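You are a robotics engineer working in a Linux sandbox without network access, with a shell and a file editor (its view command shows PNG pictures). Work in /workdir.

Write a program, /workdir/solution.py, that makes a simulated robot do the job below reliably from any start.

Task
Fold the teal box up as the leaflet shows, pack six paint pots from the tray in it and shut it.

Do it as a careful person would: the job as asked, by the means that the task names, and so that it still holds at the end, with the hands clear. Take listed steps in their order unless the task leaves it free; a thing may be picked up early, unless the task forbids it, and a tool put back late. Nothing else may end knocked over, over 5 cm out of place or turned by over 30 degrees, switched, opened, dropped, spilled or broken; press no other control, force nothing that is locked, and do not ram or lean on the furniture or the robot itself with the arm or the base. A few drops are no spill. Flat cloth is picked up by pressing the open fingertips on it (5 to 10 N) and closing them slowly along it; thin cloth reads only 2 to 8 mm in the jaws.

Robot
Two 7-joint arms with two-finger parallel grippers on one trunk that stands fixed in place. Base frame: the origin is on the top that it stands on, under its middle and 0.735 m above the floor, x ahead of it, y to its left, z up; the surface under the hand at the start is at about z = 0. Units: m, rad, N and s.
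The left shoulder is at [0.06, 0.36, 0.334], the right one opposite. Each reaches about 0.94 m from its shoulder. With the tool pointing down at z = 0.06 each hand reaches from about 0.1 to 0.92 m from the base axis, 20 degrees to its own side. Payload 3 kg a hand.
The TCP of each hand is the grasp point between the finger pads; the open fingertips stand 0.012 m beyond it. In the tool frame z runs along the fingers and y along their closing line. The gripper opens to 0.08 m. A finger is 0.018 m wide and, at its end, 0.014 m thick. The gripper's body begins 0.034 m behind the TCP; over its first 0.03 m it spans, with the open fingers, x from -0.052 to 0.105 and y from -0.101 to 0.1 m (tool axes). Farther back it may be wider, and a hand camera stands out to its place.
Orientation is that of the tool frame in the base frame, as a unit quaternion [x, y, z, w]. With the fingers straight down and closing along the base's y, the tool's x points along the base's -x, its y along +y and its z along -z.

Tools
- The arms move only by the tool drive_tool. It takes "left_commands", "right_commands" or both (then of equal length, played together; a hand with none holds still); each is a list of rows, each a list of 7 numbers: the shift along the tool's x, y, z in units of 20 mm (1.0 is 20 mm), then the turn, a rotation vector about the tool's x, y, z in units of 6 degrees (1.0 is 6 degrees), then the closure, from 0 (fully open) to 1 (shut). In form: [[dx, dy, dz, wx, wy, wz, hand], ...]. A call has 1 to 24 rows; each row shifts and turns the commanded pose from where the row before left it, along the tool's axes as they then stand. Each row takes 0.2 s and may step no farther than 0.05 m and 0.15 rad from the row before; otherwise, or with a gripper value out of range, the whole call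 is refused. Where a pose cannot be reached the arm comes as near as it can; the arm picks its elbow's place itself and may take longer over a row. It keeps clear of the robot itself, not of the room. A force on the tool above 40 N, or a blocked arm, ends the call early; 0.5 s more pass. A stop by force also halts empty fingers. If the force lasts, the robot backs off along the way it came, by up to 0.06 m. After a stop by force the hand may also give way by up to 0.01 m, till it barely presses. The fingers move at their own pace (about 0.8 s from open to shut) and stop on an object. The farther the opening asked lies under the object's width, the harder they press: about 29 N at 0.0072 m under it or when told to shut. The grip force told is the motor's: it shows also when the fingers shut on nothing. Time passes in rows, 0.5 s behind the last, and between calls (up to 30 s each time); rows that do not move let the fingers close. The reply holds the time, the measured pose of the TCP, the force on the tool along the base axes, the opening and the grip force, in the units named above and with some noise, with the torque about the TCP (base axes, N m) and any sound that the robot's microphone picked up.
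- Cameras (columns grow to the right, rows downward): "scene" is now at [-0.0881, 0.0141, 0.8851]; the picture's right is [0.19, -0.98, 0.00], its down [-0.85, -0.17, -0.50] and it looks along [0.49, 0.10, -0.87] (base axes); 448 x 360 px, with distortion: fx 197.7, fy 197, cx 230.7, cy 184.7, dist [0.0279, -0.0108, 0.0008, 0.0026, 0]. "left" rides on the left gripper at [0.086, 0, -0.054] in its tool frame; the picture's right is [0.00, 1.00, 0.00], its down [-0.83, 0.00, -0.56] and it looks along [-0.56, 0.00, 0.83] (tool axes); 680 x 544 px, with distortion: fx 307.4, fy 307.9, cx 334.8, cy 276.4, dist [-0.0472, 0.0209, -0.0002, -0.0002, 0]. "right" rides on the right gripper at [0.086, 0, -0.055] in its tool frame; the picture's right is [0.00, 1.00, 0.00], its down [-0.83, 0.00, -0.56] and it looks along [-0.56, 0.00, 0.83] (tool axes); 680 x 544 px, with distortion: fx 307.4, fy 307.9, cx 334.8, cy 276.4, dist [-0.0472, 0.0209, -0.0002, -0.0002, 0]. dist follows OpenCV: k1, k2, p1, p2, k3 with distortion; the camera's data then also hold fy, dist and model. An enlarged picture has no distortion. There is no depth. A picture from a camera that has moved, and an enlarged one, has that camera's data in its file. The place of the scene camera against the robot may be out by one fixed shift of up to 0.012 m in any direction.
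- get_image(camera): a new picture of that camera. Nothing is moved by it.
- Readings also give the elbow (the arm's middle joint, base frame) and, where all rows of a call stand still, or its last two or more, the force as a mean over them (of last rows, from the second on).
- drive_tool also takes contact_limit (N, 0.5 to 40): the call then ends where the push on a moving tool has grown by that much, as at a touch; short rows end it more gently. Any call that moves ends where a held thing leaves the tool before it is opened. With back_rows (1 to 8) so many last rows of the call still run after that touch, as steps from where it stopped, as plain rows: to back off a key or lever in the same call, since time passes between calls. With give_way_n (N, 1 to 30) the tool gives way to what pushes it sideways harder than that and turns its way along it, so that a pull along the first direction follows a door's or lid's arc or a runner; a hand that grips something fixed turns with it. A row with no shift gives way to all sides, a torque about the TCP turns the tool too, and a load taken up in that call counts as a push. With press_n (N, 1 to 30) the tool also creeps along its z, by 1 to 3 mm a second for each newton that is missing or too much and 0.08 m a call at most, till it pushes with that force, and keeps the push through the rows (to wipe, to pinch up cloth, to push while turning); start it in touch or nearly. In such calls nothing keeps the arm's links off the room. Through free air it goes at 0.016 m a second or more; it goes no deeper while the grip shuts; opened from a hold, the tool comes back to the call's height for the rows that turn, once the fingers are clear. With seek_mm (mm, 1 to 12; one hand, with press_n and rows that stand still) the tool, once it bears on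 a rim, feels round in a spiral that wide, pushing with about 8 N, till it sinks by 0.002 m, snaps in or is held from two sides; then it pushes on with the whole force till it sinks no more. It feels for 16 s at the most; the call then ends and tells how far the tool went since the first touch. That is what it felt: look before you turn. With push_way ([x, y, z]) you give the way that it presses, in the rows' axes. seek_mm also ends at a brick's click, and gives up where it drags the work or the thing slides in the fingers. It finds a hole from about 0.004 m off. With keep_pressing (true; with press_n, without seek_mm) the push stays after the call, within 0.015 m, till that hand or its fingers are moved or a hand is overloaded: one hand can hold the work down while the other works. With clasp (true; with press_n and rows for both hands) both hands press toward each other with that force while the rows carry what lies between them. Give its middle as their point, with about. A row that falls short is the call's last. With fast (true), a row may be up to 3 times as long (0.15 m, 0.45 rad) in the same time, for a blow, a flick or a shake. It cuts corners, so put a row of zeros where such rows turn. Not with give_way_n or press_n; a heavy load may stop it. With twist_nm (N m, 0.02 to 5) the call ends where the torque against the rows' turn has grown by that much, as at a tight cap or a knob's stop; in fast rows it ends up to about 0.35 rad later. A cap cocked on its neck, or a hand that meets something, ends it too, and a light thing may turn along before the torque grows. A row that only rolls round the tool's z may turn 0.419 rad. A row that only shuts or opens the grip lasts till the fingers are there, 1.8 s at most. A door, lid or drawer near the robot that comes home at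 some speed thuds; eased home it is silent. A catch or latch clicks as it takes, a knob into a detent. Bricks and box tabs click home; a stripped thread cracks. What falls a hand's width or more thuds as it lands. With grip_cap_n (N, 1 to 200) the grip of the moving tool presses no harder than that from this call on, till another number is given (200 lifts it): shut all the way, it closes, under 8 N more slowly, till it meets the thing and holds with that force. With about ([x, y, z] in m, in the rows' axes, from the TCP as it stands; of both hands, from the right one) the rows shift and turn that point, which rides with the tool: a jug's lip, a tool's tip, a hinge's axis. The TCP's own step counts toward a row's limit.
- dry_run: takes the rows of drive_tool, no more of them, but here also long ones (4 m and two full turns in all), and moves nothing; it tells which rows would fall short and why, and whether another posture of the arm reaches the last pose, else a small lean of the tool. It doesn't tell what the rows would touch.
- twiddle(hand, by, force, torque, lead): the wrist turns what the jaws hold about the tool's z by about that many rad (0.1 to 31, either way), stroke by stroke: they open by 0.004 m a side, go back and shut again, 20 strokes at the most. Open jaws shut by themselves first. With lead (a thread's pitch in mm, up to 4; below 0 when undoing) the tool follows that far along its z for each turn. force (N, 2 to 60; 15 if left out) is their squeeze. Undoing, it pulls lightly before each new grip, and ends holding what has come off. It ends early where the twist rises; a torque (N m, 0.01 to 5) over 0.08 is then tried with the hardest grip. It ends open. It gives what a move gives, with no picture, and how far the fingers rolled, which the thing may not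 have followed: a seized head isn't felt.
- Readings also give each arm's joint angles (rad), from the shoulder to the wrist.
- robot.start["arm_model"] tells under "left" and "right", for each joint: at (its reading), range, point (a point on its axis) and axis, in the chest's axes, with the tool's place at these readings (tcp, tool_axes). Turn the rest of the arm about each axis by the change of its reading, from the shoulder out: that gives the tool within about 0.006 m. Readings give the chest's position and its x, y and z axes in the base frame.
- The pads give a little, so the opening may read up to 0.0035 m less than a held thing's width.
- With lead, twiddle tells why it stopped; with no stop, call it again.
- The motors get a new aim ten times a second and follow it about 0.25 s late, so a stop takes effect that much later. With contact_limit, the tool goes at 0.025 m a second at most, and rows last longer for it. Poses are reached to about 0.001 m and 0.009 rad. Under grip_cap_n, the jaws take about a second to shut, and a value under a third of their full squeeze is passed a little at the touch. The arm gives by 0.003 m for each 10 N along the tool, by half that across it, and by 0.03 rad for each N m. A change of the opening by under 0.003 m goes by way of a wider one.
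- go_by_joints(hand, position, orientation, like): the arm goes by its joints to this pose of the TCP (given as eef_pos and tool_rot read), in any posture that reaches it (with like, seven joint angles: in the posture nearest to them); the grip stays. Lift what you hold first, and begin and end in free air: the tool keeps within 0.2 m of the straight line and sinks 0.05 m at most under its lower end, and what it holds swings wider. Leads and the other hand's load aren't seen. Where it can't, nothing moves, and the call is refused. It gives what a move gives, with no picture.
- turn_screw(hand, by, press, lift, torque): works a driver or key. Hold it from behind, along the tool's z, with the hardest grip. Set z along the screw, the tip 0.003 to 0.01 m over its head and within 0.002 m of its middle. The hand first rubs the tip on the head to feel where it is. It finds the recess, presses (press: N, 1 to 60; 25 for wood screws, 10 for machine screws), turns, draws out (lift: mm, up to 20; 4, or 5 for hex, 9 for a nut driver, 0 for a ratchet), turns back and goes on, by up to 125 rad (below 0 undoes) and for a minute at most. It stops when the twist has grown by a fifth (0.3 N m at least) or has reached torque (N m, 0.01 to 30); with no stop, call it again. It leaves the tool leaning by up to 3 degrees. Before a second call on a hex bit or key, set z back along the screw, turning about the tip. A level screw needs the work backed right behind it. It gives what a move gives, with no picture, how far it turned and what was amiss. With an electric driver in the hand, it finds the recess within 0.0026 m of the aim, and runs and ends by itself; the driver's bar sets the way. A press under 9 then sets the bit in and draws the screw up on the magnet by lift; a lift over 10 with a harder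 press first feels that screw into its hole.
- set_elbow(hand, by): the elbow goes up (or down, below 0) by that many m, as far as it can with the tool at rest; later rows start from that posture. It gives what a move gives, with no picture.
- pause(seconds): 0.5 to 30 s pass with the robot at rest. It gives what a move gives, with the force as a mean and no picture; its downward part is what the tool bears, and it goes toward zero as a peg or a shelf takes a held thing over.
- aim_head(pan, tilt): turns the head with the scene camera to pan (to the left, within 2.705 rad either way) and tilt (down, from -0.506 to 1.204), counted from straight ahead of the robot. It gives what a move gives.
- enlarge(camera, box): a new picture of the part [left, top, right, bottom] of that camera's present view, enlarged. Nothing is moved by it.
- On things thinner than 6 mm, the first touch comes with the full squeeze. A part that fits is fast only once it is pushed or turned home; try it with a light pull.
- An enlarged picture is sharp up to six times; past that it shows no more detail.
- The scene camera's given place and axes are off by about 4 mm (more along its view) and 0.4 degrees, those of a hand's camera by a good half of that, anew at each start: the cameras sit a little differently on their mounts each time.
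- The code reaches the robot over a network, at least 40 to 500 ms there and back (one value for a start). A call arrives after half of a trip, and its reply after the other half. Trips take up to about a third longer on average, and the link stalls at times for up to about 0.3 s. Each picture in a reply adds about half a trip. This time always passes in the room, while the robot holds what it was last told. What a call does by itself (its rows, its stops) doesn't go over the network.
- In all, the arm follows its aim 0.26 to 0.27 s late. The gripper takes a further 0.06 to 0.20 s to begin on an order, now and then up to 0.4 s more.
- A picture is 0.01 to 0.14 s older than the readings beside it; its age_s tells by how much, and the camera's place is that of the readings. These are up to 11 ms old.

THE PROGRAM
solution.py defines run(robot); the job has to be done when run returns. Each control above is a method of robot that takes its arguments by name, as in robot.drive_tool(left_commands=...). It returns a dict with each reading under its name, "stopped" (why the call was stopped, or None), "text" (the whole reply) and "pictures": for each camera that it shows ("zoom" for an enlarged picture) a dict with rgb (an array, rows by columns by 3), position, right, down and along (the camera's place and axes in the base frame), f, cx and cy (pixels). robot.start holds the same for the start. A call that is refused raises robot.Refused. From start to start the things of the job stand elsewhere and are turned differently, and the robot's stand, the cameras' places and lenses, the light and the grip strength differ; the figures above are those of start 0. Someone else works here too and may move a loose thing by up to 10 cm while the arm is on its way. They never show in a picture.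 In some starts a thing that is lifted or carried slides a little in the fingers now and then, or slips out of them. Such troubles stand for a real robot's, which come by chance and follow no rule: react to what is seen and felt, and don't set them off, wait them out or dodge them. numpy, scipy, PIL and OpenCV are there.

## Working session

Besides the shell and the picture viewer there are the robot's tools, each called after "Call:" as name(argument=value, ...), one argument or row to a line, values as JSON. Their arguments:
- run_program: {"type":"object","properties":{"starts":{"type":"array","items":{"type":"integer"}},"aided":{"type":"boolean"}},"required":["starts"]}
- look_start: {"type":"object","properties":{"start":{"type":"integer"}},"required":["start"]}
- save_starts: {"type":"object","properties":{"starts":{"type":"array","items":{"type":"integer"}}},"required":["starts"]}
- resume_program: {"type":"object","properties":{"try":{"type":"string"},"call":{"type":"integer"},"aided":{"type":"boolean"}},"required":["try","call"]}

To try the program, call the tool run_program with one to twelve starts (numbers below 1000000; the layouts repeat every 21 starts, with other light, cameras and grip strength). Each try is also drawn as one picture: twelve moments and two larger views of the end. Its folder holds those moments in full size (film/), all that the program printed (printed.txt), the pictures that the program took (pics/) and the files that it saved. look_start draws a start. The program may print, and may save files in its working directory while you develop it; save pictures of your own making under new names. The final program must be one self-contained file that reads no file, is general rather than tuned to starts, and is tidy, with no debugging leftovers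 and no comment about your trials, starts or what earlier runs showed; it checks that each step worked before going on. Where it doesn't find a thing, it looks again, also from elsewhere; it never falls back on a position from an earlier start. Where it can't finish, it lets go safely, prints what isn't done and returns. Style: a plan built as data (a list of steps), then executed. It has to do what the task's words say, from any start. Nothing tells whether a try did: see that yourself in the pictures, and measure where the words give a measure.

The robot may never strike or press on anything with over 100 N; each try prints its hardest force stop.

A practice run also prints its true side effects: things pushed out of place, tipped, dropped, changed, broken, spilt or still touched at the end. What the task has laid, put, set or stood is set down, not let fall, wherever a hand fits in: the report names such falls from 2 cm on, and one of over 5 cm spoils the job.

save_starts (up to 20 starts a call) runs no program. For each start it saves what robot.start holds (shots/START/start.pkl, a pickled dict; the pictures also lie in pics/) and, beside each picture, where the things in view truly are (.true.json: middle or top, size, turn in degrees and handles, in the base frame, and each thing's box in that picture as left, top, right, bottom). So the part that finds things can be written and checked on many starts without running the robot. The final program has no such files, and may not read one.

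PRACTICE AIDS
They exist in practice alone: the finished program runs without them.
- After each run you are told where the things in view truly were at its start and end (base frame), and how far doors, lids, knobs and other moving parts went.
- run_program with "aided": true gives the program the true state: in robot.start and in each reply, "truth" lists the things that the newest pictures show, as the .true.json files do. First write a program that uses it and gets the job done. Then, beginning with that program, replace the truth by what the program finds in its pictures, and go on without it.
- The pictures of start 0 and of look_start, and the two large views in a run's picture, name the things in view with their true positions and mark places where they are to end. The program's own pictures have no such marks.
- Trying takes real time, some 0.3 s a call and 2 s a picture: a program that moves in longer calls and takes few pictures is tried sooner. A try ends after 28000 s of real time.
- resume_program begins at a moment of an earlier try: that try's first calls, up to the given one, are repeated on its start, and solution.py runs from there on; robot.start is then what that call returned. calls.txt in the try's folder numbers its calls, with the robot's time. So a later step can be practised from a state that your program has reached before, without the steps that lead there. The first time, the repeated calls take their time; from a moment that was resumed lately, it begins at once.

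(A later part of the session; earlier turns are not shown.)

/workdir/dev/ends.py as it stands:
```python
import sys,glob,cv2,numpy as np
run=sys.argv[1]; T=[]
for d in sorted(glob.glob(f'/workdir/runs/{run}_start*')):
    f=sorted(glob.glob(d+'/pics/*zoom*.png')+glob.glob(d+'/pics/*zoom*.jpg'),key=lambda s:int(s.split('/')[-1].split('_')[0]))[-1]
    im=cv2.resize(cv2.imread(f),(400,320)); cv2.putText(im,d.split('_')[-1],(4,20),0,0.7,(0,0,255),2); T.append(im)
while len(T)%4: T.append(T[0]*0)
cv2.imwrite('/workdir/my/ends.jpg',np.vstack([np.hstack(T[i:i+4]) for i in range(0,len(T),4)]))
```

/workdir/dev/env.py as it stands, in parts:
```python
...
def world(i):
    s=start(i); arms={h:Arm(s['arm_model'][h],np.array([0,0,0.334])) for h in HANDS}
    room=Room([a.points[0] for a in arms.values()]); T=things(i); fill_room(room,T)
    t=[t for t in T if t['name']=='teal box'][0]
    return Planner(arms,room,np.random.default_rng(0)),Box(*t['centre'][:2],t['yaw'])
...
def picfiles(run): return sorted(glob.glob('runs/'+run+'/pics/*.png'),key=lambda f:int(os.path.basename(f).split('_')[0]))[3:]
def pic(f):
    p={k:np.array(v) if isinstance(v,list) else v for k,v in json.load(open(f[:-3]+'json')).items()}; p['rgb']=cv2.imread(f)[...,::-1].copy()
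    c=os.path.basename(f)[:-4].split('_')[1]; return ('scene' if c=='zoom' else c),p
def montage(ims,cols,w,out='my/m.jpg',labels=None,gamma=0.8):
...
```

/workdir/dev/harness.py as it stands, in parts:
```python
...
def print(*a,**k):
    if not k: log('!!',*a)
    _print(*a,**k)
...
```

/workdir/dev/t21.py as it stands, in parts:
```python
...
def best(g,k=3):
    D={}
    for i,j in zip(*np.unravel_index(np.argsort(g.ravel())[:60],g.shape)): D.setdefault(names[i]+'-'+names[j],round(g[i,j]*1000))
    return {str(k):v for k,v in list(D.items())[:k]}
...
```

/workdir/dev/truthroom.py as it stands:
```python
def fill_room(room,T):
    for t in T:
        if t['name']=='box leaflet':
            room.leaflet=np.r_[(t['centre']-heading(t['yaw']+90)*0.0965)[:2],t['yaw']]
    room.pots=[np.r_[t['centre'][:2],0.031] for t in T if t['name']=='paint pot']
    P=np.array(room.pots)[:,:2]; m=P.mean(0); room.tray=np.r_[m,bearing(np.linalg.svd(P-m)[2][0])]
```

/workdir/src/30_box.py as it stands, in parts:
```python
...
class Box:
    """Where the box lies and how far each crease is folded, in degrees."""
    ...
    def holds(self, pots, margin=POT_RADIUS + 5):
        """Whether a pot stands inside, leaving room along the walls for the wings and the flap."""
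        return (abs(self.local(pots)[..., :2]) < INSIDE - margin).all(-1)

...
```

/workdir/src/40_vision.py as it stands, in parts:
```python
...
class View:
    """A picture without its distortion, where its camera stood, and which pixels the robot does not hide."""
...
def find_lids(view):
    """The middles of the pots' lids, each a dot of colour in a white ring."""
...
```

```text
truly, parts that move: teal box lid flap turns from 90 (shut) to 0 (open) degrees: 0 at the start, 0 to 114 on the way, 87 at the end; teal box lid turns from 90 (shut) to 0 (open) degrees: 0 at the start, -0.7 to 92.7 on the way, 92.7 at the end; teal box right lid wing turns from 90 (shut) to 0 (open) degrees: 0 at the start, -0.1 to 164.4 on the way, 87.9 at the end; teal box left lid wing turns from 90 (shut) to 0 (open) degrees: 0 at the start, 0 to 172 on the way, 92 at the end; teal box back wall turns from 90 (shut) to 0 (open) degrees: -0 at the start, -1.2 to 87.6 on the way, 87.6 at the end; teal box left back ear turns from 90 (shut) to 0 (open) degrees: 0 at the start, -1.4 to 169.4 on the way, 89.6 at the end; teal box left side turns from 90 (shut) to 0 (open) degrees: -0 at the start, -0 to 135.1 on the way, 89.3 at the end; teal box right back ear turns from 90 (shut) to 0 (open) degrees: 0 at the start, -4.2 to 172 on the way, 89.6 at the end
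Trying to fold up the left wing: stopped in row 5 (left hand): the force on the tool passed its limit at 40 N (the readings are from after the stop); the commanded pose is now the measured one
The box is folded, packed and shut.

start 163: the program ran to its end; ended at 1466 s after 892 calls; force stops 0; side effects: none; picture: runs/101_start163/film.png
truly, at the start (base frame, m): teal box middle [0.118, 0.202, 0.002], turned -80.0 degrees; paint pot middle [0.165, -0.07, 0.018], turned 35.0 degrees; teal box inside top [0.119, 0.202, 0.003], turned -80.0 degrees; paint pot middle [0.133, -0.008, 0.018], turned 23.0 degrees; paint pot middle [0.225, -0.038, 0.018], turned 9.0 degrees; paint pot middle [0.193, 0.024, 0.018], turned 37.0 degrees; paint pot middle [0.197, -0.132, 0.018], turned 7.0 degrees; paint pot middle [0.257, -0.1, 0.018], turned 21.0 degrees; box leaflet middle [0.624, 0.146, 0.133], turned -101.0 degrees; teal box lid flap middle [0.405, 0.251, 0.002], turned to 0.0 degrees (shut 90.0, open 0.0); folded blue t-shirt middle [0.325, -0.367, 0.031], turned -89.0 degrees; teal box lid middle [0.314, 0.236, 0.002], turned to 0.0 degrees (shut 90.0, open 0.0); folded green t-shirt middle [0.328, -0.363, 0.01], turned -91.0 degrees; teal box right lid wing middle [0.334, 0.139, 0.002], turned to 0.0 degrees (shut 90.0, open 0.0); teal box left lid wing middle [0.301, 0.334, 0.002], turned to 0.0 degrees (shut 90.0, open 0.0)
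truly, at the end (base frame, m): teal box middle [0.367, 0.119, 0.002], turned 0.0 degrees; paint pot middle [0.339, 0.156, 0.017], turned 58.0 degrees; teal box inside top [0.367, 0.121, 0.003], turned 0.0 degrees; paint pot middle [0.315, 0.121, 0.017], turned -20.0 degrees; paint pot middle [0.36, 0.119, 0.017], turned 7.0 degrees; paint pot middle [0.337, 0.083, 0.017], turned -50.0 degrees; paint pot middle [0.407, 0.138, 0.017], turned 56.0 degrees; paint pot middle [0.397, 0.096, 0.017], turned 2.0 degrees; folded blue t-shirt middle [0.325, -0.367, 0.031], turned -89.0 degrees; folded green t-shirt middle [0.328, -0.363, 0.01], turned -91.0 degrees; teal box back wall middle [0.367, 0.197, 0.027], turned to 87.9 degrees (shut 90.0, open 0.0); teal box left back ear middle [0.311, 0.193, 0.027], turned to 89.5 degrees (shut 90.0, open 0.0); teal box right back ear middle [0.423, 0.193, 0.027], turned to 89.5 degrees (shut 90.0, open 0.0)
truly, parts that move: teal box lid flap turns from 90 (shut) to 0 (open) degrees: 0 at the start, 0 to 113.4 on the way, 87.9 at the end; teal box lid turns from 90 (shut) to 0 (open) degrees: 0 at the start, -0.6 to 91.8 on the way, 91.8 at the end; teal box right lid wing turns from 90 (shut) to 0 (open) degrees: 0 at the start, 0 to 166.1 on the way, 88.6 at the end; teal box left lid wing turns from 90 (shut) to 0 (open) degrees: 0 at the start, 0 to 165.2 on the way, 88.7 at the end; teal box left back ear turns from 90 (shut) to 0 (open) degrees: 0 at the start, -3.2 to 170.1 on the way, 89.5 at the end; teal box back wall turns from 90 (shut) to 0 (open) degrees: -0 at the start, -2.4 to 87.9 on the way, 87.9 at the end; teal box left side turns from 90 (shut) to 0 (open) degrees: -0 at the start, -0 to 136.1 on the way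, 89.2 at the end; teal box right back ear turns from 90 (shut) to 0 (open) degrees: 0 at the start, -2.3 to 172 on the way, 89.5 at the end
The box is folded, packed and shut.
```

```bash
cd /workdir; python3 dev/ends.py 101; python3 - <<'E'
exec(open('/workdir/dev/env.py').read())
P,_=world(0); ims=[];lab=[]
for d,place in [('101_start126',(0.345,0.121,0)),('101_start127',(0.31,0.151,-7)),('101_start129',(0.341,0.15,1)),('101_start130',(0.369,0.12,-1)),('101_start141',(0.368,0.123,1)),('100_start117',(0.355,0.125,-2)),('100_start122',(0.319,0.101,1))]:
    box=Box(*place); best=(-1,None,None)
    for f in [f for f in picfiles(d) if 'left' in f or 'right' in f][-9:]:
        c,p=pic(f); v=View(c,p,np.zeros((3,6)),np.array([[0,0,5,.01]]))
        n=sum(bool(box.holds(l,margin=0)) for l in find_lids(v))
        if n>best[0]: best=(n,f,p['rgb'])
    print(d,best[:2]); ims.append(best[2]); lab.append(d)
d='101_start130'; F=picfiles(d)
print(open(f'runs/{d}/calls.txt').read().count('aim_head'),[l for l in open(f'runs/{d}/calls.txt') if 'aim_head' in l])
names=[os.path.basename(f)[:-4] for f in F]; i=[k for k in range(len(F)-4) if 'scene' in names[k] and 'zoom' in names[k+1] and 'zoom' in names[k+2]]
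print([names[k] for k in i]); print(names[i[-2]-8:i[-1]+14])
for k in (i[-2]-1,i[-2]+1,i[-1]-1,i[-1]+1,i[-1]+2): ims.append(pic(F[k])[1]['rgb']); lab.append(names[k])
montage(ims,4,400,labels=lab)
E
```

```text
101_start126 (6, 'runs/101_start126/pics/902_left.png')
101_start127 (6, 'runs/101_start127/pics/984_left.png')
101_start129 (5, 'runs/101_start129/pics/858_left.png')
101_start130 (6, 'runs/101_start130/pics/897_right.png')
101_start141 (6, 'runs/101_start141/pics/823_left.png')
100_start117 (6, 'runs/100_start117/pics/962_left.png')
100_start122 (5, 'runs/100_start122/pics/895_left.png')
5 ['5 8.3 s aim_head\n', '35 56.7 s aim_head\n', '171 274.3 s aim_head\n', '765 1225.5 s aim_head\n', '786 1253.2 s aim_head\n']
['007_scene', '044_scene', '199_scene', '807_scene', '828_scene']
['787_left', '788_zoom', '789_zoom', '790_left', '795_scene', '796_zoom', '797_left', '798_left', '807_scene', '808_zoom', '809_zoom', '810_left', '811_zoom', '812_zoom', '813_zoom', '814_zoom', '819_scene', '820_zoom', '821_left', '822_left', '828_scene', '829_zoom', '830_zoom', '831_left', '832_zoom', '833_zoom', '834_zoom', '835_zoom', '839_scene', '840_zoom', '841_left', '842_left', '847_scene', '848_zoom']
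```

View /workdir/my/ends.jpg

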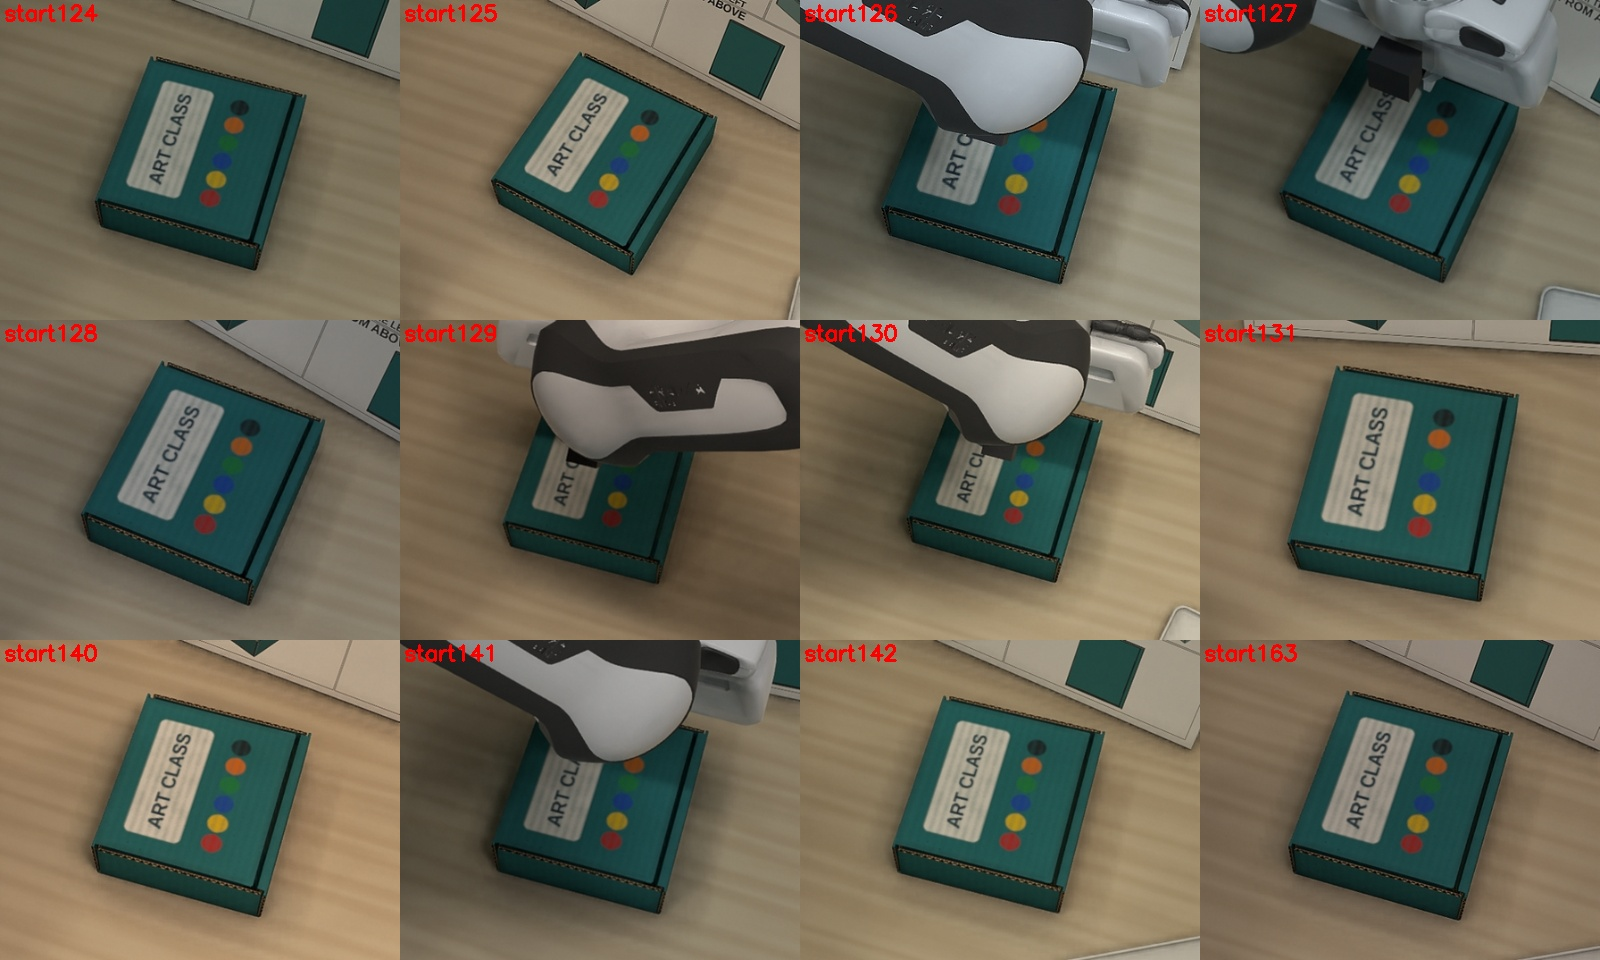

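View /workdir/my/m.jpg

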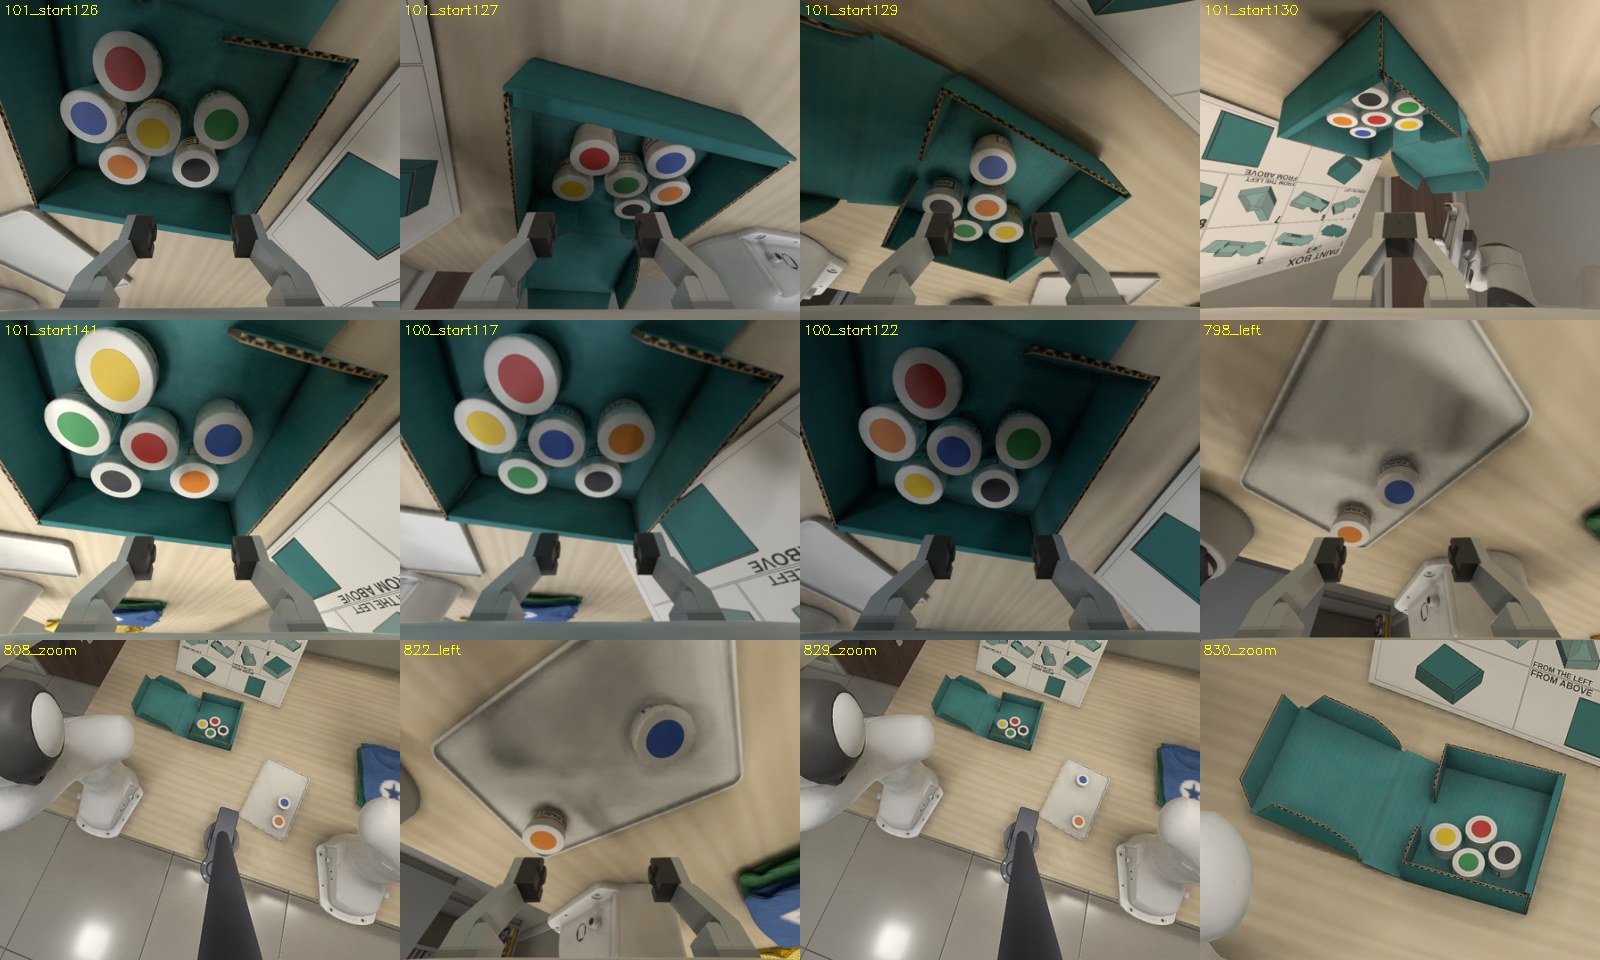

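```bash
cd /workdir; python3 - <<'E'
exec(open('/workdir/dev/env.py').read())
F=picfiles('101_start129'); names=[os.path.basename(f)[:-4] for f in F]; print(names[-26:])
sel=[k for k,n in enumerate(names) if int(n[:3])>=880 and 'scene' not in n][:10]
ims=[pic(F[k])[1]['rgb'] for k in sel]; lab=[names[k] for k in sel]
for s in (126,127,129,130,141): ims.append(cv2.imread(sorted(glob.glob(f'runs/101_start{s}/film/*'))[-1])[...,::-1]); lab.append(f'{s} end')
montage(ims,5,320,labels=lab)
E
cmp solution.py my/solution_101.py && echo same; grep -n "open(\|truth\|pickle\|imwrite\|print(\|start [0-9]\|trial\|TODO" solution.py
```

```text
['854_zoom', '855_left', '856_zoom', '857_zoom', '858_left', '863_scene', '864_zoom', '865_left', '870_scene', '871_zoom', '872_left', '877_zoom', '878_left', '879_zoom', '880_zoom', '881_left', '890_scene', '891_zoom', '892_left', '893_right', '916_zoom', '917_zoom', '921_zoom', '922_left', '927_zoom', '928_right']
same
1607:                print(f"Trying to {step.title}: {trouble}")
2134:            print("Not done:", "; ".join(step.title for step in PLAN[index:]))
2136:    print("The box is folded, packed and shut.")
```

View /workdir/my/m.jpg

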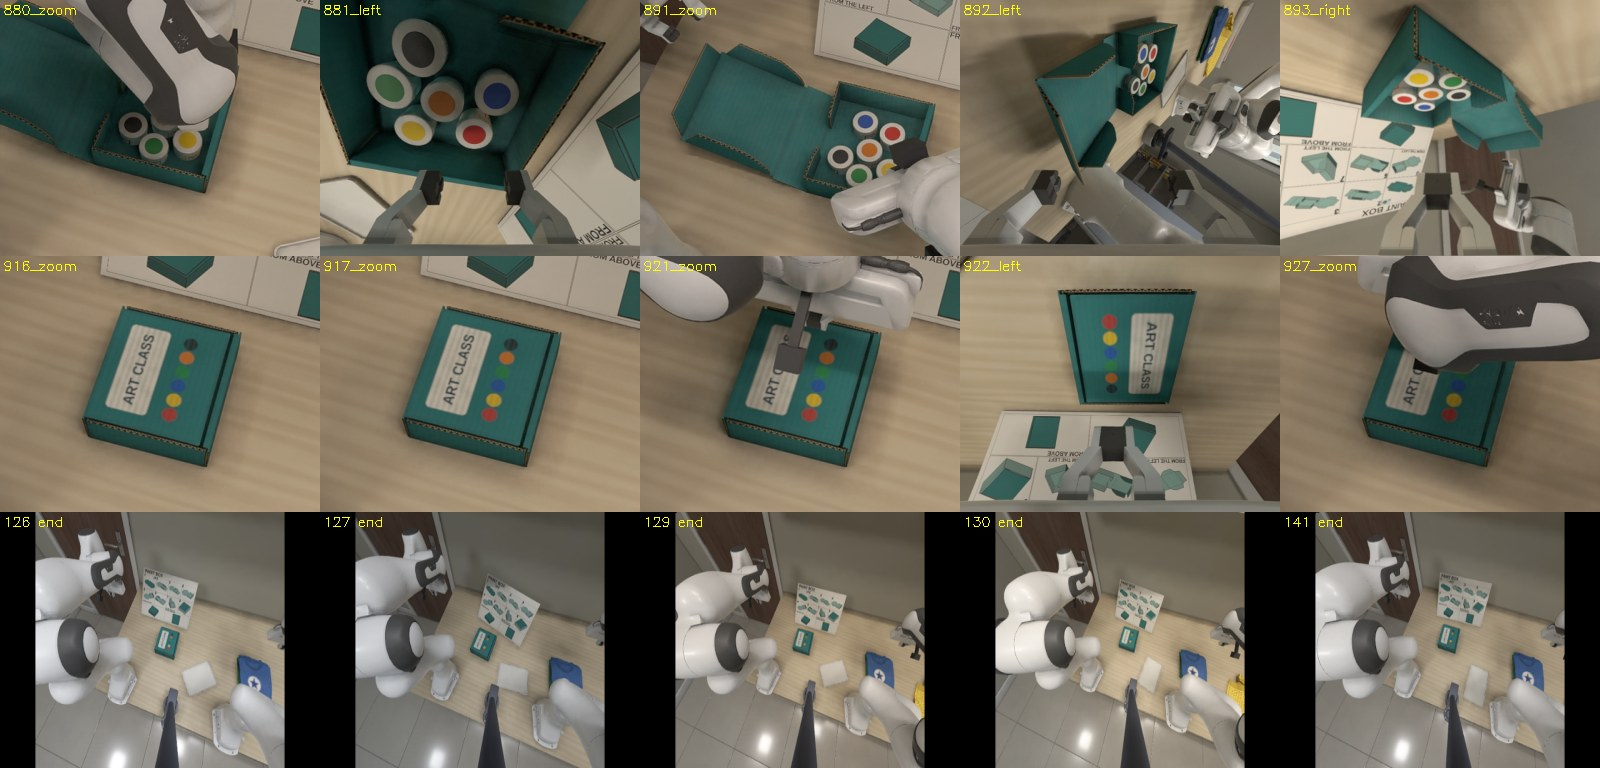

